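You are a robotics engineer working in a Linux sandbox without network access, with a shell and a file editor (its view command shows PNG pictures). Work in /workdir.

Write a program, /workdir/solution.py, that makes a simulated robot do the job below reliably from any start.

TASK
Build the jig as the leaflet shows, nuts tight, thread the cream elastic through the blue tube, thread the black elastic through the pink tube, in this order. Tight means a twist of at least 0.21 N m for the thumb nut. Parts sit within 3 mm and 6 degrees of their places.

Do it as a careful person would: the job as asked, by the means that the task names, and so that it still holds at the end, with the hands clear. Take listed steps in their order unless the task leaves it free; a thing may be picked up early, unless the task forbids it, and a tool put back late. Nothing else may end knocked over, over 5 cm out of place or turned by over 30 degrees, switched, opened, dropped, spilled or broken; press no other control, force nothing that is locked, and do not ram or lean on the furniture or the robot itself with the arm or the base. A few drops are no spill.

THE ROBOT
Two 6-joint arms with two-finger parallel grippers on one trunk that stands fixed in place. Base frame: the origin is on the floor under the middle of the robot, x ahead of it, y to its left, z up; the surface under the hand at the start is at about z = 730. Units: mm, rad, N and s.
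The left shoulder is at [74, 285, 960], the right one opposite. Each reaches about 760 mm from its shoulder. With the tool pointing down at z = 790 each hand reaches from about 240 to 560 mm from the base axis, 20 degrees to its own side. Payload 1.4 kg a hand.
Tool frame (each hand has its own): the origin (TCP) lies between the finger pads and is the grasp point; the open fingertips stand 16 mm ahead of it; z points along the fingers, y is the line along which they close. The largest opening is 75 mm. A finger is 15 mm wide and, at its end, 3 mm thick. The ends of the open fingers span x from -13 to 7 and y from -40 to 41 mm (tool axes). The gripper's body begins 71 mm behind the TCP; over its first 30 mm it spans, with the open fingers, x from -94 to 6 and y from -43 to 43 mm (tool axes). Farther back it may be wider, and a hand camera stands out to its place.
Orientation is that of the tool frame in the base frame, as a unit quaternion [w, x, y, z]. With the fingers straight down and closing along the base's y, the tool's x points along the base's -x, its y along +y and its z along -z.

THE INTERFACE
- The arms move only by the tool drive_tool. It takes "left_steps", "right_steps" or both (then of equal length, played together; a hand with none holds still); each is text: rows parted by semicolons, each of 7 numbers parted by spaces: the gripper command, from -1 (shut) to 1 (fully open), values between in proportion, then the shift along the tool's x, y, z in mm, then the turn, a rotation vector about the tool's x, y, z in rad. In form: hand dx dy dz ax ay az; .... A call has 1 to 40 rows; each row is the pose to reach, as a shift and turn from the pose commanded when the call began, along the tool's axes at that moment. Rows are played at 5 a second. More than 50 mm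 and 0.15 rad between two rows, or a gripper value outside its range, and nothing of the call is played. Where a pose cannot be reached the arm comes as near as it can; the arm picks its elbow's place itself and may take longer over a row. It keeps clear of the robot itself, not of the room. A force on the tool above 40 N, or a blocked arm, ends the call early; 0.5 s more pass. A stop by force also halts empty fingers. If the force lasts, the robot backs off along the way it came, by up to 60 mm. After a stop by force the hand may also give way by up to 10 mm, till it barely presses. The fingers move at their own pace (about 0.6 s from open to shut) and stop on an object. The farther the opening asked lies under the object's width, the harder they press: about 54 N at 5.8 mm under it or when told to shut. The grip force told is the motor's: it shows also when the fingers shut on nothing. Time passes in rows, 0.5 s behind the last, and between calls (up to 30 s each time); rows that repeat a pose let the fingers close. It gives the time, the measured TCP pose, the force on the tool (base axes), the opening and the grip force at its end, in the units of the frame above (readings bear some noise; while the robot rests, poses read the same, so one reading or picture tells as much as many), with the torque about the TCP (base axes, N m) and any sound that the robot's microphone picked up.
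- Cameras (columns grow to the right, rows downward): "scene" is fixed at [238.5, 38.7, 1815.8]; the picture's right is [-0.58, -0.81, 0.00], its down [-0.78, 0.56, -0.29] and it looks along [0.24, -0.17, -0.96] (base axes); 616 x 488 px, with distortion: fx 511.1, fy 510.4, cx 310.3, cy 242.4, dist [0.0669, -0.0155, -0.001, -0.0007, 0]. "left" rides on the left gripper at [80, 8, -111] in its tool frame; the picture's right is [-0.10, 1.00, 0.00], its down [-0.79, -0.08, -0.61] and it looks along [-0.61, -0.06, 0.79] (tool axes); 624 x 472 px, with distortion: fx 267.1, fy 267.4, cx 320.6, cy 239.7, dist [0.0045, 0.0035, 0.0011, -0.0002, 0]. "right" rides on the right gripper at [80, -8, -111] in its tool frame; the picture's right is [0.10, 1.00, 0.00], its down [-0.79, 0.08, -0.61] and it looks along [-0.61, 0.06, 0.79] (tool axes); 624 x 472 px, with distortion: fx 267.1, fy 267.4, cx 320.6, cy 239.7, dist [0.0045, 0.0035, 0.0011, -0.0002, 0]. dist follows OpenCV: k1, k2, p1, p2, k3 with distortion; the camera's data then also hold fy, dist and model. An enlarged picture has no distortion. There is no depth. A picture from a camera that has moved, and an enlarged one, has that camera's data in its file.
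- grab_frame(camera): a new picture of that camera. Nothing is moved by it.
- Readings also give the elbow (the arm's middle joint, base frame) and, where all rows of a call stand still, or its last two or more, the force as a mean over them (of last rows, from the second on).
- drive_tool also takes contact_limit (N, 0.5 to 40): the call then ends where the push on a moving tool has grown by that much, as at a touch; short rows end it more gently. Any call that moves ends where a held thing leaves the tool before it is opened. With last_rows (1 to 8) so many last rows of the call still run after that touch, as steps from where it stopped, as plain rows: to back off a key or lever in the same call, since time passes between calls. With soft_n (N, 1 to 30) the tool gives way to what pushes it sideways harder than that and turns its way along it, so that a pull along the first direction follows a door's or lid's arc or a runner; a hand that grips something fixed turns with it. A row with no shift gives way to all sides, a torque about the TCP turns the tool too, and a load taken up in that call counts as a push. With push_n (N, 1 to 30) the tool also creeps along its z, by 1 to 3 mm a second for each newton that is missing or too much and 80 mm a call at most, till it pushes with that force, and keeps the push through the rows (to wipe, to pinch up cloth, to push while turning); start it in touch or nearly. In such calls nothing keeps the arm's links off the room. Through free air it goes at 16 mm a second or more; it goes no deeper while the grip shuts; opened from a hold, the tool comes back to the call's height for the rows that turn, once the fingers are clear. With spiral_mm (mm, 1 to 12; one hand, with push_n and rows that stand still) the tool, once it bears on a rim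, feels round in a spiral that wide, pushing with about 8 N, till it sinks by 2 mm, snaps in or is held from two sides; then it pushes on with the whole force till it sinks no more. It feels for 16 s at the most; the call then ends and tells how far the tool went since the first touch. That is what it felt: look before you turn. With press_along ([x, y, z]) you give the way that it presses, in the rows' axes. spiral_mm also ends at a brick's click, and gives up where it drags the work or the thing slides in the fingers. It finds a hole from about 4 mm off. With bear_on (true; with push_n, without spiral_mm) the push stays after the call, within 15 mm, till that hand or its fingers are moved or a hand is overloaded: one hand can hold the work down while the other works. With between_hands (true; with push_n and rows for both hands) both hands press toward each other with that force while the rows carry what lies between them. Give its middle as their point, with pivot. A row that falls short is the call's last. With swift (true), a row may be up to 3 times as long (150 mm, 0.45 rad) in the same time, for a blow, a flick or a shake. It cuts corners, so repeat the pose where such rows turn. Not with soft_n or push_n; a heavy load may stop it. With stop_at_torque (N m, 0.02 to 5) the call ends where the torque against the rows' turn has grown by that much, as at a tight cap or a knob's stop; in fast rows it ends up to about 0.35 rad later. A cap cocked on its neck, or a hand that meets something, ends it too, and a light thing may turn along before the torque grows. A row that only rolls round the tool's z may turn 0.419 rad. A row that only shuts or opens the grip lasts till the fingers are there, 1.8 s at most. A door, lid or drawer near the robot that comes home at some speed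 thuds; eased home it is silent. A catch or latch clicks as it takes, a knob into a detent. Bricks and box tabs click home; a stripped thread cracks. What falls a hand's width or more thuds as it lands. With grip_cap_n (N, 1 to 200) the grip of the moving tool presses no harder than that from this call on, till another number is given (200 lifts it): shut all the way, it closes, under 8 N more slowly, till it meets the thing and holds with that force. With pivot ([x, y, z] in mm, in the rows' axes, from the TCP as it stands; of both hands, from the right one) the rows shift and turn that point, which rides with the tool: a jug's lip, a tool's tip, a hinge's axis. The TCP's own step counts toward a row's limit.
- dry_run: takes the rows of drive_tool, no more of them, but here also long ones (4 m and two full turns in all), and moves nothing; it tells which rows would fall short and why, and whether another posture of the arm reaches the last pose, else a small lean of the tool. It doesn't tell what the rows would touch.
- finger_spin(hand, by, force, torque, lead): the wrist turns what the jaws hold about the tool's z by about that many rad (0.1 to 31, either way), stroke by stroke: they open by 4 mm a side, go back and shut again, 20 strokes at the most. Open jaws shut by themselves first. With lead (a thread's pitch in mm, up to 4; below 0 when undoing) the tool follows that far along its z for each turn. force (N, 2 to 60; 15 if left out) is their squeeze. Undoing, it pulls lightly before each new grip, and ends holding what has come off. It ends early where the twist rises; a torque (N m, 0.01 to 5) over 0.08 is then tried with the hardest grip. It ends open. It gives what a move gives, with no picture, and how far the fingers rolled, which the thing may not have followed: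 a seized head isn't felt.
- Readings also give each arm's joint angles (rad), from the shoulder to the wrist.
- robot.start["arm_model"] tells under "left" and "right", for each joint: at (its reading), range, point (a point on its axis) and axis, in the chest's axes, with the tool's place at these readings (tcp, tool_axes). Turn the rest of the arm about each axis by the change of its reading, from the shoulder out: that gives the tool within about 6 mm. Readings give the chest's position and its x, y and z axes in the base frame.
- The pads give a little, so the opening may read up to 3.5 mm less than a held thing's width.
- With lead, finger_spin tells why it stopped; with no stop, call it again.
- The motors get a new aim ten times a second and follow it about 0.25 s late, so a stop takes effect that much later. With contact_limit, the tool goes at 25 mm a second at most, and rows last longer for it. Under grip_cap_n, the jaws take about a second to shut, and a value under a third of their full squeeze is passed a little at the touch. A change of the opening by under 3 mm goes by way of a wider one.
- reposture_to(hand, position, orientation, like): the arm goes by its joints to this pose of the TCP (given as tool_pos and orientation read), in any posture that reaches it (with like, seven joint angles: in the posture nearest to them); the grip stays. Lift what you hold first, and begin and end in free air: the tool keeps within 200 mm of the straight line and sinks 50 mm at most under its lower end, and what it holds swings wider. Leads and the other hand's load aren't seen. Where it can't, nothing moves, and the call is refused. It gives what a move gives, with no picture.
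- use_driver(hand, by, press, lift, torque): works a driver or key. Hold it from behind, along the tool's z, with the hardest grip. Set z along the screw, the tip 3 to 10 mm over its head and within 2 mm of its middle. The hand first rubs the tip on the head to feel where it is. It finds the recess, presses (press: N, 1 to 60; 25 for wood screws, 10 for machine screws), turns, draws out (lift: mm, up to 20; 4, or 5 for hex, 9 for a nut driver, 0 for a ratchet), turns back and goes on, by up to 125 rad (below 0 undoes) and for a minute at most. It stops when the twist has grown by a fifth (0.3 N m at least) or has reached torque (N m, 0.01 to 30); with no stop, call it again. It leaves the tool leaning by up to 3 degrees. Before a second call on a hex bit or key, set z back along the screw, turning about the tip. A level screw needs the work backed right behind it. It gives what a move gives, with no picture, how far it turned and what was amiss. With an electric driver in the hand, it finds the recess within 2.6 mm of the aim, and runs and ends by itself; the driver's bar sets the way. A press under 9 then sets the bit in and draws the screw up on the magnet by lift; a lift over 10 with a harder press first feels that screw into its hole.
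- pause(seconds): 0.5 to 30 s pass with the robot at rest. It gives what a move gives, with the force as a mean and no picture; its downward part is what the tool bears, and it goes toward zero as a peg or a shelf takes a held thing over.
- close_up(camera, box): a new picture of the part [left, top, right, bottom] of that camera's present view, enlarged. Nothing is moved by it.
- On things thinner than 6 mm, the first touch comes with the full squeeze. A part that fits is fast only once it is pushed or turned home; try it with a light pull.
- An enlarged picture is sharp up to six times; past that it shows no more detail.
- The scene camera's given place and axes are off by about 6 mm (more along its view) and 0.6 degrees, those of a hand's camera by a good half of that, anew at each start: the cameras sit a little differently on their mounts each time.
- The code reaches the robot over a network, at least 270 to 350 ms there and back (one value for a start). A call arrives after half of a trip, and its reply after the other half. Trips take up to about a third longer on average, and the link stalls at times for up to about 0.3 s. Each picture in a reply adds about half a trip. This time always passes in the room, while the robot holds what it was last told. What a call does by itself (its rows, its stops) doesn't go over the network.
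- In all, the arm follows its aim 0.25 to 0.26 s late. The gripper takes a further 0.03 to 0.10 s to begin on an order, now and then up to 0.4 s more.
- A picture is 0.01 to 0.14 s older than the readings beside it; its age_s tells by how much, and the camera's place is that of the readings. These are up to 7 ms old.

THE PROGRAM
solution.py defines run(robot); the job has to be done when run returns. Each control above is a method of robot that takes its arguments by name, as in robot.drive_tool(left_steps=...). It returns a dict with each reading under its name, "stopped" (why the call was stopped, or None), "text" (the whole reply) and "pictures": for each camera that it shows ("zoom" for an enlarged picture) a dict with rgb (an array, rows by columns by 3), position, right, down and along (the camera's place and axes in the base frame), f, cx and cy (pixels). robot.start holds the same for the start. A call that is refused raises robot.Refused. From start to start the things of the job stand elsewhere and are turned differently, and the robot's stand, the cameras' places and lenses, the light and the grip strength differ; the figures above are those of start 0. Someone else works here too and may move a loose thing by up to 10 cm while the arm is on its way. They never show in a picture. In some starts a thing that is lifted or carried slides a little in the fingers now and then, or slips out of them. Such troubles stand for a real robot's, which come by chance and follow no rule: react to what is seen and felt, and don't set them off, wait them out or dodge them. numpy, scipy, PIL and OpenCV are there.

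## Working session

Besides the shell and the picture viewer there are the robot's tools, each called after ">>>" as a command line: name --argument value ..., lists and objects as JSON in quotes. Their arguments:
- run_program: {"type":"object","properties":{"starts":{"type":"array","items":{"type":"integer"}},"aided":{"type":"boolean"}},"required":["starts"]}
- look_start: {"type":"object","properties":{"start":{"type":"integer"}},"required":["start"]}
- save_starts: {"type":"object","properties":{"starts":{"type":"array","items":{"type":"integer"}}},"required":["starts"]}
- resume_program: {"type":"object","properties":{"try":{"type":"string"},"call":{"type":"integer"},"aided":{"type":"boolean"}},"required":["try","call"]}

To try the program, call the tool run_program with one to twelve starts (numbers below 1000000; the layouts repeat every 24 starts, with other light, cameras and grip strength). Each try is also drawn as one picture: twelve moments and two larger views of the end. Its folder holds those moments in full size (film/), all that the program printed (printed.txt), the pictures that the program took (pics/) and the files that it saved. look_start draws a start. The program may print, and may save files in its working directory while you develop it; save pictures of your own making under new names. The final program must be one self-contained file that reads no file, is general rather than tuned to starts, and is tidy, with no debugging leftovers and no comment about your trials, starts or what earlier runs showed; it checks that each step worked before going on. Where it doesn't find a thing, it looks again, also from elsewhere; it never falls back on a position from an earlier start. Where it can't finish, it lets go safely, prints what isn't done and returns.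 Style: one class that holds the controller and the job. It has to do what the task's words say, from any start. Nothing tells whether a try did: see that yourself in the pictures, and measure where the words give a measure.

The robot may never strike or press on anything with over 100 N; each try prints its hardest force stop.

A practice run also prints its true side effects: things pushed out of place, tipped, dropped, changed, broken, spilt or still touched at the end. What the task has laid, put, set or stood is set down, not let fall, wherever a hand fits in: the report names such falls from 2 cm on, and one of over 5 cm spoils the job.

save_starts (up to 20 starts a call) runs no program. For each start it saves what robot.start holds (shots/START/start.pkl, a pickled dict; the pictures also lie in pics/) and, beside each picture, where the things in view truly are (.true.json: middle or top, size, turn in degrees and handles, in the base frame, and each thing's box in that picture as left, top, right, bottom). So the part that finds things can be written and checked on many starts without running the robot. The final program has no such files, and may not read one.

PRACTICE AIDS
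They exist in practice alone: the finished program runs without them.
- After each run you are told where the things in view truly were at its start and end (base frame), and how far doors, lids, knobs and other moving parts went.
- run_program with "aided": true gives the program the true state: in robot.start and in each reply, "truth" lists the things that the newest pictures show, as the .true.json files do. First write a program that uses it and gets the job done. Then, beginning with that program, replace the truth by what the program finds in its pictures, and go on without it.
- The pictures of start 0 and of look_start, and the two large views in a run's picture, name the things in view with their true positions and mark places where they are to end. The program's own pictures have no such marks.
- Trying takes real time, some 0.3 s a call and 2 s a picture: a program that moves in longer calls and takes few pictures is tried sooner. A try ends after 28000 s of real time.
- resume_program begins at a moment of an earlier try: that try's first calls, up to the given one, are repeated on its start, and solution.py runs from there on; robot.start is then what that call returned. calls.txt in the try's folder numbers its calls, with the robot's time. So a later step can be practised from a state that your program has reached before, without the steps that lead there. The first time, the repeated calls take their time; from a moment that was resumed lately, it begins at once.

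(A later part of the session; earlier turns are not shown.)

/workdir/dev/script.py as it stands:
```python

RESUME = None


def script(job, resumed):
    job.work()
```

View /workdir/tmp/m.png

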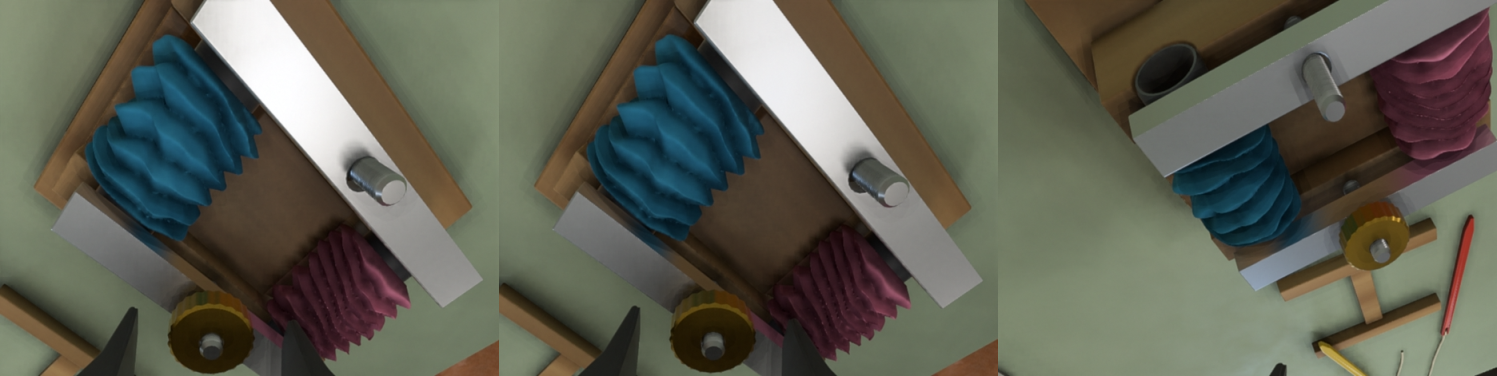

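```bash
cd /workdir; wc -l dev/*.py; cat build.sh
```

```text
    63 dev/arm.py
    81 dev/basic.py
   331 dev/build.py
    83 dev/calib.py
   138 dev/calib_job.py
    14 dev/calls.py
    21 dev/consts.py
     9 dev/crop.py
   206 dev/detect.py
    22 dev/e1.py
    31 dev/e2.py
    32 dev/e3.py
    34 dev/e4.py
    31 dev/e5.py
    37 dev/e6.py
     4 dev/ed.py
    19 dev/evaldet.py
   297 dev/job.py
   133 dev/kin.py
    32 dev/load.py
    50 dev/main.py
     9 dev/mont.py
    26 dev/off.py
   329 dev/pick.py
     6 dev/pics.py
    67 dev/plan.py
     6 dev/script.py
     6 dev/script_main.py
   218 dev/shapes.py
    17 dev/show.py
    14 dev/sum.py
   290 dev/thread.py
   148 dev/trace.py
   284 dev/vision.py
  3088 total
#!/bin/sh
cd /workdir/dev
PARTS="kin.py shapes.py vision.py detect.py calib.py consts.py arm.py plan.py job.py calib_job.py"
for f in pick.py build.py thread.py main.py; do [ -f $f ] && PARTS="$PARTS $f"; done
if [ "$1" = final ]; then cat $PARTS > ../solution.py; else cat $PARTS trace.py script.py > ../solution.py; fi
python3 -c "import ast;ast.parse(open('/workdir/solution.py').read())" && (python3 -m pyflakes ../solution.py 2>/dev/null | grep -v redefin | head; true)
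```

```bash
cd /workdir/dev; cat kin.py shapes.py vision.py
```

```text
import copy

import numpy as np
import cv2
from scipy.optimize import least_squares
from scipy.spatial import cKDTree
from scipy.spatial.transform import Rotation

TABLE = 730.0
UP = np.array([0.0, 0.0, 1.0])
SIDE = {"right": 1.0, "left": -1.0}
JOINT_LO = np.array([-2.583, -1.535, 0.035, -1.535, 0.035, -2.059])
JOINT_HI = np.array([3.019, 2.059, 3.054, 1.535, 3.106, 2.059])
TOOL_AT_ZERO = np.array([[0.0, 0.0, 1.0], [0.0, 1.0, 0.0], [-1.0, 0.0, 0.0]])
UPPER, FORE, FORE_BEND = 264.0, np.hypot(245.0, 60.0), np.arctan2(60.0, 245.0)
WRIST_TO_TCP = np.array([44.0, 0.0, 166.3])


def unit(v):
    v = np.asarray(v, float)
    return v / np.linalg.norm(v)


def rot(v):
    return cv2.Rodrigues(np.asarray(v, float))[0]


def rotvec(R):
    return Rotation.from_matrix(R).as_rotvec()


def rx(a):
    c, s = np.cos(a), np.sin(a)
    return np.array([[1, 0, 0], [0, c, -s], [0, s, c]])


def ry(a):
    c, s = np.cos(a), np.sin(a)
    return np.array([[c, 0, s], [0, 1, 0], [-s, 0, c]])


def rz(a):
    c, s = np.cos(a), np.sin(a)
    return np.array([[c, -s, 0], [s, c, 0], [0, 0, 1]])


def pose(R=None, p=(0, 0, 0)):
    T = np.eye(4)
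    if R is not None:
        T[:3, :3] = R
    T[:3, 3] = p
    return T


def moved(T, shift):
    return pose(T[:3, :3], T[:3, 3] + shift)


def inv(T):
    return pose(T[:3, :3].T, -T[:3, :3].T @ T[:3, 3])


def apply(T, pts):
    return np.asarray(pts, float) @ T[:3, :3].T + T[:3, 3]


def wrap(a, period=2 * np.pi):
    return (a + period / 2) % period - period / 2


def azimuth(v):
    return np.arctan2(v[1], v[0])


def heading(a):
    return np.array([np.cos(a), np.sin(a), 0.0])


def hand_frame(camera_side, tilt=0.0):
    """Fingers down, the camera toward the azimuth camera_side; tilt swings the tips that way."""
    return rz(camera_side) @ ry(-tilt) @ np.diag([1.0, -1.0, -1.0])


def shoulder(hand):
    return np.array([60.0, -300.0 * SIDE[hand], 960.0])


def forward(hand, q):
    s = SIDE[hand]
    fore, pitch = q[1] + q[2] - np.pi / 2 - FORE_BEND, q[1] + q[2] + q[3] - np.pi / 2
    out = 20 + UPPER * np.sin(q[1]) + FORE * np.cos(fore) + 74 * np.cos(pitch)
    high = UPPER * np.cos(q[1]) - FORE * np.sin(fore) - 74 * np.sin(pitch)
    yaw = rz(s * q[0])
    R = yaw @ ry(pitch) @ rz(-s * (q[4] - np.pi / 2)) @ rx(s * q[5]) @ TOOL_AT_ZERO
    return pose(R, shoulder(hand) + yaw @ [out, 0, high] + R @ WRIST_TO_TCP)


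def inverse(hand, T):
    """Joint angles with the elbow up, or None beyond the arm's length; ranges aren't checked."""
    s = SIDE[hand]
    w = T[:3, 3] - T[:3, :3] @ WRIST_TO_TCP - shoulder(hand)
    yaw = np.arctan2(w[1], w[0])
    M = rz(-yaw) @ T[:3, :3] @ TOOL_AT_ZERO.T
    pitch, swing = np.arctan2(-M[2, 0], M[0, 0]), np.arcsin(np.clip(M[1, 0], -1, 1))
    roll = np.arctan2(-M[1, 2], M[1, 1])
    out, high = np.hypot(w[0], w[1]) - 20 - 74 * np.cos(pitch), w[2] + 74 * np.sin(pitch)
    d = np.hypot(out, high)
    if not 60 < d < UPPER + FORE:
        return None
    q2 = np.arctan2(out, high) - np.arccos((UPPER ** 2 + d * d - FORE ** 2) / (2 * UPPER * d))
    q3 = np.arccos((d * d - UPPER ** 2 - FORE ** 2) / (2 * UPPER * FORE)) + FORE_BEND
    return np.array([s * yaw, q2, q3, pitch + np.pi / 2 - q2 - q3, np.pi / 2 - s * swing, s * roll])


def slack(hand, T):
    """How far (rad) the nearest joint stays from its end; below zero the pose is out of reach."""
    q = inverse(hand, T)
    if q is None:
        return -1.0
    return min((q - JOINT_LO).min(), (JOINT_HI - q).min(), q[2] - FORE_BEND - 0.2)


def body_distance(hand, T, points):
    """How far the hand at T, given by its outer points, stays from the arms' platform, its shoulder and upper arm."""
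    q, S = inverse(hand, T), shoulder(hand)
    if q is None:
        return np.inf
    x, y, z = points.T
    platform = np.max([x - 174, np.abs(y) - 435, z - 856, 790 - z], 0)
    column = np.maximum(np.hypot(x - S[0], y - S[1]) - 55, z - 980)
    local, upper = (points - S) @ rz(SIDE[hand] * q[0]) - [20, 0, 0], np.array([np.sin(q[1]), 0, np.cos(q[1])])
    arm = np.linalg.norm(local - np.clip(local @ upper, 0, UPPER)[:, None] * upper, axis=1) - 42
    return min(platform.min(), column.min(), arm.min(), np.linalg.norm(apply(T, -WRIST_TO_TCP) - S) - 138)


# ---------------------------------------------------------------- the parts' shapes

def segment(a, b, n):
    """n samples along an edge, as rows of point and direction."""
    a, b = np.array(a, float), np.array(b, float)
    t = (np.arange(n) + 0.5) / n * 0.9 + 0.05
    return np.hstack([a + t[:, None] * (b - a), np.tile(unit(b - a), (n, 1))])


def circle(r, z, n, x=0.0):
    a = np.arange(n) * 2 * np.pi / n
    c, s, o = np.cos(a), np.sin(a), np.zeros(n)
    return np.stack([x + r * c, r * s, o + z, -s, c, o], 1)


def drum(r, z0, z1, x=0.0):
    return np.vstack([circle(r, z, 32, x)[:, :3] for z in (z0, z1)])


def box(a, b):
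    return False, np.minimum(a, b).astype(float), np.maximum(a, b).astype(float)


def rod(r, z0, z1, x=0.0):
    return True, np.array([x - r, -r, z0], float), np.array([x + r, r, z1], float)


def surface(is_round, lo, hi, gap=4.0):
    """Points all over a solid."""
    steps = [np.linspace(a, b, int((b - a) / gap) + 2) for a, b in zip(lo, hi)]
    if is_round:
        r, x = (hi[0] - lo[0]) / 2, (hi[0] + lo[0]) / 2
        rings = [(r, z) for z in steps[2]] + [(k, z) for z in (lo[2], hi[2]) for k in np.arange(1, r, gap)]
        return np.vstack([circle(k, z, int(1.6 * k) + 4, x)[:, :3] for k, z in rings])
    grid = np.stack(np.meshgrid(*steps), -1).reshape(-1, 3)
    return grid[((grid == lo) | (grid == hi)).any(1)]


class Shape:
    """solids give occlusion and clearance; lines (creases, rims) and convex hulls give edges."""

    def __init__(self, solids, lines=(), hulls=(), colour=None, spacing=3.0):
        self.solids, self.hulls, self.colour, self.spacing, self.riders = solids, hulls, colour, spacing, []
        self.lines = np.vstack(lines) if len(lines) else np.zeros((0, 6))
        self.corners = np.vstack([self.lines[:, :3], *hulls])
        self.radius = max(np.linalg.norm(np.maximum(-lo, hi)) for _, lo, hi in solids)
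        self.cloud = np.vstack([surface(*solid) for solid in solids])
        self.cloud = self.cloud[self.distance(self.cloud) > -0.1]
        self.cloud = self.cloud[np.unique(np.rint(self.cloud / 3), axis=0, return_index=True)[1]]

    def carrying(self, riders):
        """This shape with others, given as shape and pose, fixed to it. The bars lend it their edges."""
        whole = copy.copy(self)
        whole.riders = [(shape, inv(T)) for shape, T in riders]
        whole.lines = np.vstack([self.lines] + [
            np.hstack([apply(T, shape.lines[:, :3]), shape.lines[:, 3:] @ T[:3, :3].T])[np.abs(shape.lines[:, 0]) > 6]
            for shape, T in riders if shape is SHAPES["bar"]])
        return whole

    def outline(self, eye):
        """Samples of the hulls' silhouettes as seen from eye, running clockwise in a picture."""
        found = [np.zeros((0, 6))]
        for points in self.hulls:
            ahead = unit(points.mean(0) - eye)
            right = unit(np.cross(np.eye(3)[np.argmin(np.abs(ahead))], ahead))
            d = (points - eye) @ np.array([right, np.cross(ahead, right), ahead]).T
            flat = (1000 * d[:, :2] / np.maximum(d[:, 2:], 1.0)).astype(np.float32)
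            ring = points[cv2.convexHull(flat, returnPoints=False)[:, 0]]
            step = np.roll(ring, -1, 0) - ring
            size = np.linalg.norm(step, axis=1)
            ends = np.cumsum(size)
            s = np.arange(self.spacing / 2, ends[-1], self.spacing)
            i = np.searchsorted(ends, s)
            along = step[i] / size[i, None]
            found.append(np.hstack([ring[i] + along * (s - ends[i] + size[i])[:, None], along]))
        return np.vstack(found)

    def hides(self, points, eye, shrink):
        """Which points lie behind the solids, seen from eye."""
        ray = eye - points
        ray = np.where(np.abs(ray) < 1e-6, 1e-6, ray)
        hidden = np.zeros(len(points), bool)
        for is_round, lo, hi in self.solids:
            a, b = (lo + shrink - points) / ray, (hi - shrink - points) / ray
            enter, leave = np.minimum(a, b).max(1), np.maximum(a, b).min(1)
            if is_round:
                o, d = points[:, :2] - (lo + hi)[:2] / 2, ray[:, :2]
                dd, od = (d * d).sum(1), (o * d).sum(1)
                root = od * od - dd * ((o * o).sum(1) - ((hi[0] - lo[0]) / 2 - shrink) ** 2)
                half = np.sqrt(np.maximum(root, 0))
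                enter, leave = np.maximum(enter, (-od - half) / dd), np.minimum(leave, (-od + half) / dd)
            hidden |= (enter < leave) & (leave > 0) & (enter < 1)
        for shape, back in self.riders:
            hidden |= shape.hides(apply(back, points), apply(back, eye), -1.0 if shape.colour else shrink)
        return hidden

    def distance(self, points):
        """Signed distance of the points from the solids."""
        best = np.full(len(points), np.inf)
        for is_round, lo, hi in self.solids:
            off = np.abs(points - (lo + hi) / 2)
            if is_round:
                d = np.stack([np.hypot(off[:, 0], off[:, 1]) - (hi[0] - lo[0]) / 2,
                              off[:, 2] - (hi[2] - lo[2]) / 2], 1)
            else:
                d = off - (hi - lo) / 2
            best = np.minimum(best, np.linalg.norm(np.maximum(d, 0), axis=1) + np.minimum(d.max(1), 0))
        return best


AXIS_Z, LANE_Y, STUD_X, STUD_TOP = 58.0, 45.0, 34.5, 104.0
RAIL_IN, RAIL_OUT = 26.0, 43.0


def base_shape():
    """The jig base: origin under its middle, x along the pipes, the FRONT label toward -y."""
    solids = [box((-65, -80, 0), (65, 80, 20)), box((-43, -70, 0), (43, 70, 35.5)),
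              box((-43, -27.3, 0), (43, 27.3, 44))]
    lines, hulls = [], []
    arc = np.linspace(-1.35, 1.35, 8)
    for s in (-1, 1):
        solids += [box((-43, s * 62.8, 0), (43, s * 70, 44)), box((s * 26, -70, 0), (s * 43, 70, 45.3)),
                   box((s * 26, -32.4, 0), (s * 43, 32.4, 58)), rod(4, 0, STUD_TOP, s * STUD_X)]
        hulls.append(np.vstack([drum(3.9, 60, STUD_TOP - 0.8, s * STUD_X), drum(3.2, 61, STUD_TOP, s * STUD_X)]))
        for z in (0.3, 10, 19.8):
            lines += [segment((s * 65, -80, z), (s * 65, 80, z), 20), segment((-65, s * 80, z), (65, s * 80, z), 16)]
        lines += [segment((s * 43, -70, 20), (s * 43, 70, 20), 10), segment((-43, s * 70, 20), (43, s * 70, 20), 6)]
        lines += [segment((-26, s * y, 44), (26, s * y, 44), 8) for y in (27.3, 62.9, 70)]
        lines += [segment((s * x, -32.4, 58), (s * x, 32.4, 58), 16) for x in (26.1, 42.9)]
        for t in (-1, 1):
            solids.append(box((s * 26, t * 57.8, 0), (s * 43, t * 70, 58)))
            lines.append(segment((s * 65, t * 80, 0), (s * 65, t * 80, 20), 4))
            lines += [segment((s * 26, t * y, 58), (s * 43, t * y, 58), 4) for y in (32.4, 57.8, 70)]
            for x in (26.1, 42.9):
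                lines += [segment((s * x, t * 70, 20), (s * x, t * 70, 58), 6),
                          segment((s * x, t * 57.8, 58), (s * x, t * 70, 58), 3),
                          np.stack([0 * arc + s * x, t * LANE_Y + 12.7 * np.sin(arc), 58 - 12.7 * np.cos(arc),
                                    0 * arc, np.cos(arc), np.sin(arc)], 1)]
    return Shape(solids, lines, hulls)


def bar_shape():
    lines = []
    for s in (-1, 1):
        lines.append(circle(4.6, s * 6, 32))
        for t in (-1, 1):
            lines += [segment((-62.5, s * 7.8, t * 5.8), (62.5, s * 7.8, t * 5.8), 28),
                      segment((s * 62.3, -8, t * 5.8), (s * 62.3, 8, t * 5.8), 6)]
    signs = np.array([(x, y, z) for x in (-1, 1) for y in (-1, 1) for z in (-1, 1)])
    hull = np.vstack([signs * ([62.1, 7.6, 5.6] + 0.4 * e) for e in np.eye(3)])
    return Shape([box((-62.5, -8, -6), (62.5, 8, 6))], lines, [hull])


def tube_shape(colour):
    return Shape([rod(22, -24, 24)], [circle(14, z, 36) for z in (-24, 24)],
                 [np.vstack([drum(21.5, -21, 21), drum(18, -24, 24)])], colour)


def bodkin_shape(colour):
    """The point is toward +x."""
    sections = [(-75, 3, 1.5), (-73, 4, 2.5), (62, 4, 2.5), (75, 1.0, 1.0)]
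    hull = [(x, s * w * a, t * h * b) for x, w, h in sections for s in (-1, 1) for t in (-1, 1)
            for a, b in ((1, 0.55), (0.72, 1))]
    return Shape([box((-75, -4, -2.5), (75, 4, 2.5))], hulls=[np.array(hull)], colour=colour, spacing=2.0)


SHAPES = {
    "base": base_shape(),
    "blue": tube_shape("blue"),
    "pink": tube_shape("pink"),
    "pipe": Shape([rod(12.5, -44, 44)], [circle(10.6, z, 24) for z in (-44, 44)], [drum(12.45, -44, 44)]),
    "bar": bar_shape(),
    "nut": Shape([rod(15, -2, 8), rod(8.5, -8, 0)],
                 [circle(r, z, 24) for r, z in ((4.15, 8), (4.15, -8), (8.3, -7.9), (8.5, -2.1))],
                 [np.vstack([drum(14.75, -1.3, 7.2), drum(14, -2, 8)])], "yellow", spacing=2.0),
    "red": bodkin_shape("red"),
    "yellow": bodkin_shape("yellow"),
}

# A finger in slices along the tool's z: z, its back edge's x, its thickness.
FINGER = np.array([(16, -6, 3), (0, -20, 7.5), (-22, -42, 15), (-36, -60, 23), (-48, -94, 27), (-65, -94, 27)], float)


HAND = Shape([box((-94, -45, -92), (7, 45, -60)), rod(31, -140, -88, -44), rod(45, -205, -135, -44),
              box((-20, -15, -130), (80, 15, -118)), box((73, -20, -135), (101, 20, -107))])


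def hand_distance(points, opening):
    """Signed distance from the gripper and its camera, for points in the tool's frame."""
    x, y, z = points.T
    back, thick = (np.interp(-z, -FINGER[:, 0], FINGER[:, i]) for i in (1, 2))
    out = np.abs(y) - opening / 2
    d = np.stack([np.maximum(x - 7, 0.7 * (back - x)), np.maximum(-out, 0.93 * (out - thick)),
                  np.maximum(z - 16, -65 - z)], 1)
    return np.minimum(np.linalg.norm(np.maximum(d, 0), axis=1) + np.minimum(d.max(1), 0), HAND.distance(points))


def hand_corners(opening):
    """The gripper's outermost points."""
    fingers = [(x, s * (opening / 2 + y), z) for z, back, thick in FINGER
               for x in (back, 7) for y in (0, thick) for s in (-1, 1)]
    body = [(x, y, z) for x in (-94, 7) for y in (-45, 45) for z in (-60, -92)]
    wrist = [(x, y, z) for x in (-80, -8) for y in (-36, 36) for z in (-135, -205)]
    camera = [(87 + x, y, z - 121) for x, z in ((15, 2), (-2, 15), (2, -15), (-15, -2)) for y in (-20, 20)]
    return np.array(fingers + body + wrist + camera)


def gripper_hulls(opening):
    """Convex pieces of the gripper that its own camera sees."""
    pieces = [[(x, y, z) for x in (-94, 8) for y in (-45, 45) for z in (-62, -92)],
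              [(x, y, z) for x in (-74, -10) for y in (-32, 32) for z in (-85, -135)]]
    for s in (-1, 1):
        for pair in zip(FINGER, FINGER[1:]):
            pieces.append([(x, s * (opening / 2 + y), z) for z, back, thick in pair
                           for x in (back, 7) for y in (0, thick)])
    return [np.array(p, float) for p in pieces]


# ---------------------------------------------------------------- pictures and model fitting

def ramp(x, lo, hi):
    return np.clip((x - lo) / (hi - lo), 0, 1)


def twist(d):
    return pose(rot(d[3:]), d[:3])


def untwist(T):
    return np.r_[T[:3, 3], rotvec(T[:3, :3])]


def camera_pose(picture):
    u, _, vt = np.linalg.svd(np.array([picture["right"], picture["down"], picture["along"]]).T)
    return pose(u @ vt, picture["position"])


class View:
    """One undistorted picture of a hand camera. cam is the camera's pose in the base frame."""

    def __init__(self, picture, hand, joints, opening, mount, cam, table=None):
        self.rgb, self.f = picture["rgb"], picture["f"]
        self.centre = np.array([picture["cx"], picture["cy"]])
        self.size = np.array(self.rgb.shape[1::-1])
        self.hand, self.joints, self.cam, self.mount = hand, joints, cam, mount
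        self.soft = float(np.clip(self.f / 900, 0.6, 1.3))
        self.log = np.log(cv2.GaussianBlur(self.rgb.astype(np.float32), (0, 0), self.soft) + 10)
        self.own = np.zeros(self.rgb.shape[:2], np.uint8)
        for hull in gripper_hulls(opening):
            uv = np.clip(self.pixels(apply(inv(mount), hull)), -2e4, 2e4)
            cv2.fillConvexPoly(self.own, cv2.convexHull(uv.astype(np.int32)), 1)
        self.own = cv2.dilate(self.own, np.ones((2 * int(self.f / 150) + 3,) * 2, np.uint8))
        self.table = self.table_tint() if table is None else table
        self.maps = {}

    @property
    def tool(self):
        return self.cam @ inv(self.mount)

    def pixels(self, in_camera):
        return self.centre + self.f * in_camera[..., :2] / np.maximum(in_camera[..., 2:], 1.0)

    def project(self, points):
        return self.pixels(apply(inv(self.cam), points))

    def rays(self, uv):
        d = (np.asarray(uv, float) - self.centre) / self.f
        return np.concatenate([d, np.ones_like(d[..., :1])], -1) @ self.cam[:3, :3].T

    def on_level(self, uv, z):
        d = self.rays(uv)
        return self.cam[:3, 3] + d * ((z - self.cam[2, 3]) / np.minimum(d[..., 2:], -1e-3))

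    def open_at(self, uv, border=3):
        inside = ((uv >= border) & (uv < self.size - 1 - border)).all(-1)
        return inside & (self.at(self.own, uv) == 0)

    def at(self, image, uv):
        ij = np.clip(np.rint(uv), 0, self.size - 1).astype(int)
        return image[ij[..., 1], ij[..., 0]]

    def table_tint(self):
        """The table top's colour, as log ratios of red and blue to green."""
        uv = np.argwhere(self.own == 0)[::17, ::-1]
        spot = self.on_level(uv, TABLE)
        middle = (np.abs(spot[:, :2] - [460, -200]) < [190, 420]).all(1)
        tint = self.at(self.log[..., [0, 2]] - self.log[..., 1:2], uv[middle] if middle.sum() > 200 else uv)
        usual = np.median(tint, 0)
        for width in (0.15, 0.06):
            usual = np.median(tint[np.abs(tint - usual).max(1) < width], 0)
        return usual

    def contrast(self):
        """Each pixel's red and blue tint and its darkness, as log ratios to the bare table around it."""
        if "contrast" not in self.maps:
            green = self.log[..., 1]
            raw = np.dstack([self.log[..., 0] - green, self.log[..., 2] - green, -green])
            small = raw[2::4, 2::4]
            bare = (self.own[2::4, 2::4] == 0) & (np.linalg.norm(small[..., :2] - self.table, axis=2) < 0.09)
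            usual = np.r_[self.table, np.percentile(small[bare, 2] if bare.sum() > 30 else small[..., 2], 40)]
            depth = np.clip(self.cam[2, 3] - TABLE, 150, 400)
            weight = bare & (small[..., 2] < usual[2] + 0.45)
            for _ in range(2):
                sums = cv2.GaussianBlur(np.dstack([small * weight[..., None], weight]).astype(np.float32), (0, 0),
                                        min(7 * self.f / depth, 25))
                ground = ((sums[..., :3] + 0.03 * usual) / (sums[..., 3:] + 0.03)).astype(np.float32)
                weight = bare & (np.abs(small - ground) < [0.04, 0.04, 0.2]).all(2)
            self.maps["contrast"] = (raw - cv2.resize(ground, tuple(self.size))).transpose(2, 0, 1)
        return self.maps["contrast"]

    def colour(self, name):
        """How much (0 to 1) each pixel looks like that colour or thing."""
        if name not in self.maps:
            a, b, dark = self.contrast()
            self.maps[name] = {
                "table": lambda: ramp(np.hypot(a, b), 0.11, 0.05) * ramp(dark, 0.8, 0.55),
                "blue": lambda: ramp(b - a, 0.3, 0.75) * ramp(-a, 0.05, 0.25),
                "pink": lambda: ramp(a, 0.2, 0.5) * ramp(b, 0.1, 0.3),
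                "red": lambda: ramp(a, 0.45, 0.9) * ramp(a - b, 0.4, 0.7) * ramp(b + 0.28 * a, -0.06, 0.06),
                "yellow": lambda: ramp(-b, 0.25, 0.65) * ramp(-b - a, -0.12, 0.12),
                "wood": lambda: ramp(a, 0.18, 0.3) * ramp(-b, -0.05, 0.05) * ramp(a + b, -0.12, 0.05),
                "bar": lambda: ramp(b, 0.02, 0.07) * ramp(np.abs(a - 0.05), 0.18, 0.12) * ramp(dark, 0.8, 0.6),
                "pipe": lambda: ramp(dark + b, 0.35, 0.7) * ramp(np.hypot(a - 0.05, b - 0.12), 0.33, 0.25),
            }[name]().astype(np.float32)
        return self.maps[name]

    def silhouette(self, shape, T, grow=0.0):
        """Mask of the shape's convex outline, widened by grow (mm)."""
        corners = apply(inv(self.cam) @ T, shape.corners)
        mask = np.zeros_like(self.own)
        if corners[:, 2].min() > 10:
            ring = cv2.convexHull(np.clip(self.pixels(corners) * 8, -1e5, 1e5).astype(np.int32))
            cv2.fillConvexPoly(mask, ring, 1, shift=3)
            width = int(round(2 * abs(grow) * self.f / corners[:, 2].mean()))
            if width:
                cv2.polylines(mask, [ring], True, int(grow > 0), min(width, 250), shift=3)
        return mask > 0

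    def field(self):
        """Edge directions as a complex field at twice their angle, of length 1 on clear edges."""
        if "field" not in self.maps:
            gx, gy = (cv2.Sobel(self.log, cv2.CV_32F, i, 1 - i) / 8 for i in (1, 0))
            total = (gx * gx + gy * gy).sum(2) + (0.025 / self.soft) ** 2
            pair = np.dstack([(gx * gx - gy * gy).sum(2) / total, 2 * (gx * gy).sum(2) / total])
            pair[self.own > 0] = 0
            self.maps["field"] = cv2.GaussianBlur(pair, (0, 0), 1.2 * self.soft).view(np.complex64)[..., 0]
        return self.maps["field"]

    def edges_near(self, image, uv, normal, reach, least):
        """Offset along each normal of the likeliest edge within reach, and whether there is one."""
        gap = max(0.5, reach / 16)
        s = np.arange(-int(reach / gap) - 3, int(reach / gap) + 4) * gap
        side = normal[:, ::-1] * [-1, 1]
        profile = 0
        for k in (-1.5, 0, 1.5):
            grid = (uv[:, None] + s[:, None] * normal[:, None] + k * self.soft * side[:, None]).astype(np.float32)
            profile = profile + cv2.remap(image, grid[..., 0], grid[..., 1], cv2.INTER_LINEAR,
                                          borderMode=cv2.BORDER_REPLICATE) / 3
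        drop = (profile[:, :-2] - profile[:, 2:]) * self.soft / min(2 * gap, 2.5 * self.soft)
        g, s = (np.linalg.norm(drop, axis=2) if drop.ndim == 3 else drop), s[1:-1]
        peak = (g[:, 1:-1] >= g[:, 2:]) & (g[:, 1:-1] > g[:, :-2]) & (g[:, 1:-1] > least)
        merit = peak * np.minimum(g[:, 1:-1], 6 * least) * np.exp(-(s[1:-1] / reach) ** 2)
        row, i = np.arange(len(uv)), merit.argmax(1) + 1
        before, top, after = g[row, i - 1], g[row, i], g[row, i + 1]
        fine = np.clip(0.5 * (before - after) / np.minimum(before - 2 * top + after, -1e-9), -0.5, 0.5)
        return s[i] + gap * fine, merit.max(1) > 0


class Fit:
    """A shape's pose from its edges. score: share of the visible edge samples that were matched."""

    def __init__(self, T, score=0.0, count=0, cover=0.0, information=None):
        self.T, self.score, self.count, self.cover, self.information = T, score, count, cover, information


def visible_edges(view, shape, T, others=()):
    """Edge samples (shape's frame), their pixels and outward normals, which are outline, share seen."""
    local = inv(view.cam) @ T
    eye = inv(local)[:3, 3]
    lines = shape.lines[~shape.hides(shape.lines[:, :3], eye, 0.3)]
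    outline = shape.outline(eye)
    if len(shape.hulls) > 1:
        outline = outline[(np.abs(outline[:, 5]) > 0.5) | (outline[:, 2] > STUD_TOP - 2)]
        outline = outline[~shape.hides(outline[:, :3], eye, 0.5)]
    edges = np.vstack([lines, outline])
    near = apply(local, edges[:, :3])
    uv = view.pixels(near)
    along = view.pixels(apply(local, edges[:, :3] + edges[:, 3:] * 0.1)) - uv
    length = np.linalg.norm(along, axis=1)
    normal = along[:, ::-1] * [1, -1] / np.maximum(length, 1e-9)[:, None]
    is_outline = np.arange(len(edges)) >= len(lines)
    usable = length * near[:, 2] > 0.02 * view.f
    if len(shape.hulls) == 1 and len(lines):
        inside = (uv[is_outline] * normal[is_outline]).sum(1) - uv[~is_outline] @ normal[is_outline].T
        usable[~is_outline] &= inside.min(1) * near[~is_outline, 2] > 0.6 * view.f
    seen = usable & view.open_at(uv) & (near[:, 2] > 20)
    for other, place in others:
        back = inv(place)
        seen &= ~other.hides(apply(back @ T, edges[:, :3]), apply(back, view.cam[:3, 3]), -0.7)
    return edges[seen, :3], uv[seen], normal[seen], is_outline[seen], seen.sum() / max(usable.sum(), 1)


def refine(views, shape, T, sigma, reach, others=()):
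    """Fit the pose, within sigma (mm and rad, the shape's axes) of T; reach (mm) bounds the edge search."""
    start, prior, swell = T, 1 / np.square([*sigma, 0.3]), 0.0
    fit = Fit(T)
    for stage in range(7):
        span = reach * 0.62 ** stage
        matched, count, cover = [], 0, 0.0
        for view in views:
            P, uv, normal, is_outline, seen = visible_edges(view, shape, T, others)
            if len(P) < 6:
                continue
            scale = view.f / np.median(apply(inv(view.cam) @ T, P)[:, 2])
            loose = np.where(is_outline & (shape.colour in ("blue", "pink")), max(1.2 * scale, 1.0), 0.0)
            pixels = max(span * scale, 2.5 * view.soft)
            offset, found = view.edges_near(view.log, uv, normal, pixels, 0.016)
            if shape.colour and is_outline.any():
                offset[is_outline], found[is_outline] = view.edges_near(
                    view.colour(shape.colour), uv[is_outline], normal[is_outline], pixels + 2 * loose.max(), 0.05)
            noise = np.maximum(max(0.7 * view.soft, 0.2 * scale), loose)
            matched.append((view, P[found], (uv + offset[:, None] * normal)[found], normal[found], noise[found],
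                            np.maximum(noise[found], pixels / 4), scale * is_outline[found]))
            count, cover = count + len(P), max(cover, seen)
        if not matched:
            return Fit(T)
        for _ in range(3):
            H, g, hits = np.diag(prior), prior * [*untwist(inv(start) @ T), swell], 0
            for view, P, target, normal, noise, width, outward in matched:
                local = inv(view.cam) @ T
                X = apply(local, P)
                r = ((view.pixels(X) - target) * normal).sum(1) + swell * outward
                pull = np.column_stack([normal, -(normal * X[:, :2]).sum(1) / X[:, 2]]) * view.f / X[:, 2:]
                pull = pull @ local[:3, :3]
                J = np.column_stack([pull, np.cross(P, pull), outward])
                w = 1 / (1 + (r / width) ** 2) ** 2 / (4 * noise ** 2)
                H, g, hits = H + (J.T * w) @ J, g + J.T @ (w * r), hits + (np.abs(r) < 1.5 * noise).sum()
            step = -np.linalg.solve(H, g)
            T, swell = T @ twist(step[:6]), swell + step[6]
        fit = Fit(T, hits / count, count, cover, (H - np.diag(prior) - np.outer(H[6], H[6]) / H[6, 6])[:6, :6])
    return fit


def best_shift(view, shape, T, reach, others=(), level=False):
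    """Slide the shape over the picture by up to reach (mm) to where edges agree best: merit, pose."""
    P, uv, normal, _, _ = visible_edges(view, shape, T, others)
    if len(P) < 6:
        return 0.0, T
    middle = apply(T, P.mean(0))
    depth = apply(inv(view.cam), middle)[2]
    n = int(min(reach * view.f / depth, 120)) + 1
    field = np.pad(view.field(), n)
    total = np.zeros((2 * n + 1,) * 2, np.complex64)
    weights = ((normal[:, 0] - 1j * normal[:, 1]) ** 2).astype(np.complex64)
    for (u, v), w in zip(np.rint(uv).astype(int), weights):
        total += w * field[v:v + 2 * n + 1, u:u + 2 * n + 1]
    v, u = np.unravel_index(total.real.argmax(), total.shape)
    goal = view.project(middle) + [u - n, v - n]
    moved = view.on_level(goal, middle[2]) if level else view.cam[:3, 3] + depth * view.rays(goal)
    return total.real.max() / len(P), pose(T[:3, :3], T[:3, 3] + moved - middle)


def find_base(view, shape, guess, doubt, others=(), calibrated=False):
    """The pose of the base, with what it carries, in this view; doubt (0 to 3) tells how rough the guess is.

    A calibrated camera knows the table's height and tilt, so then only the place on it is sought.
    """
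    loose = [10, 10, 2, 0.008, 0.008, 0.06] if calibrated else [15] * 3 + [0.06] * 3

    def by_own_edges(T, reach):
        riders = [(rider, T @ inv(back)) for rider, back in shape.riders]
        return refine([view], SHAPES["base"], T, [3, 3, 3] + [0.008] * 3, reach, [*others, *riders])

    def close_in(T):
        for reach in (8, 4, 2):
            fit = refine([view], shape, moved(T, (TABLE - T[2, 3]) * UP) if calibrated and reach > 4 else T,
                         loose, reach, others)
            T = fit.T
        return fit

    if doubt < 0.1:
        fit = by_own_edges(guess, 4)
        if fit.score > 0.7 and fit.count > 28:
            return fit
    best = close_in(guess) if calibrated else Fit(guess)
    if best.score < 0.68:
        toward, n = guess[:3, 3] - view.cam[:3, 3], int(doubt ** 2 + 0.7)
        tries = [best_shift(view, shape, pose(guess[:3, :3] @ rz(turn), guess[:3, 3] + far * toward),
                            12 + 35 * doubt, others, calibrated)
                 for turn in 0.06 * np.arange(-n, n + 1)
                 for far in ((0,) if calibrated else (0, -0.04, 0.04, -0.08, 0.08) if n else (0, -0.03, 0.03))]
        for _, T in sorted(tries, key=lambda t: -t[0])[:5]:
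            best = max(best, close_in(T), key=lambda f: f.score - 0.05 * calibrated * (f is not best))
            if best.score > 0.7:
                break
    if shape.riders and best.score > 0.35:
        fit = by_own_edges(best.T, 2.5)
        if fit.score > best.score and fit.count > 28:
            return fit
    return best if best.count >= 40 else Fit(guess)
```

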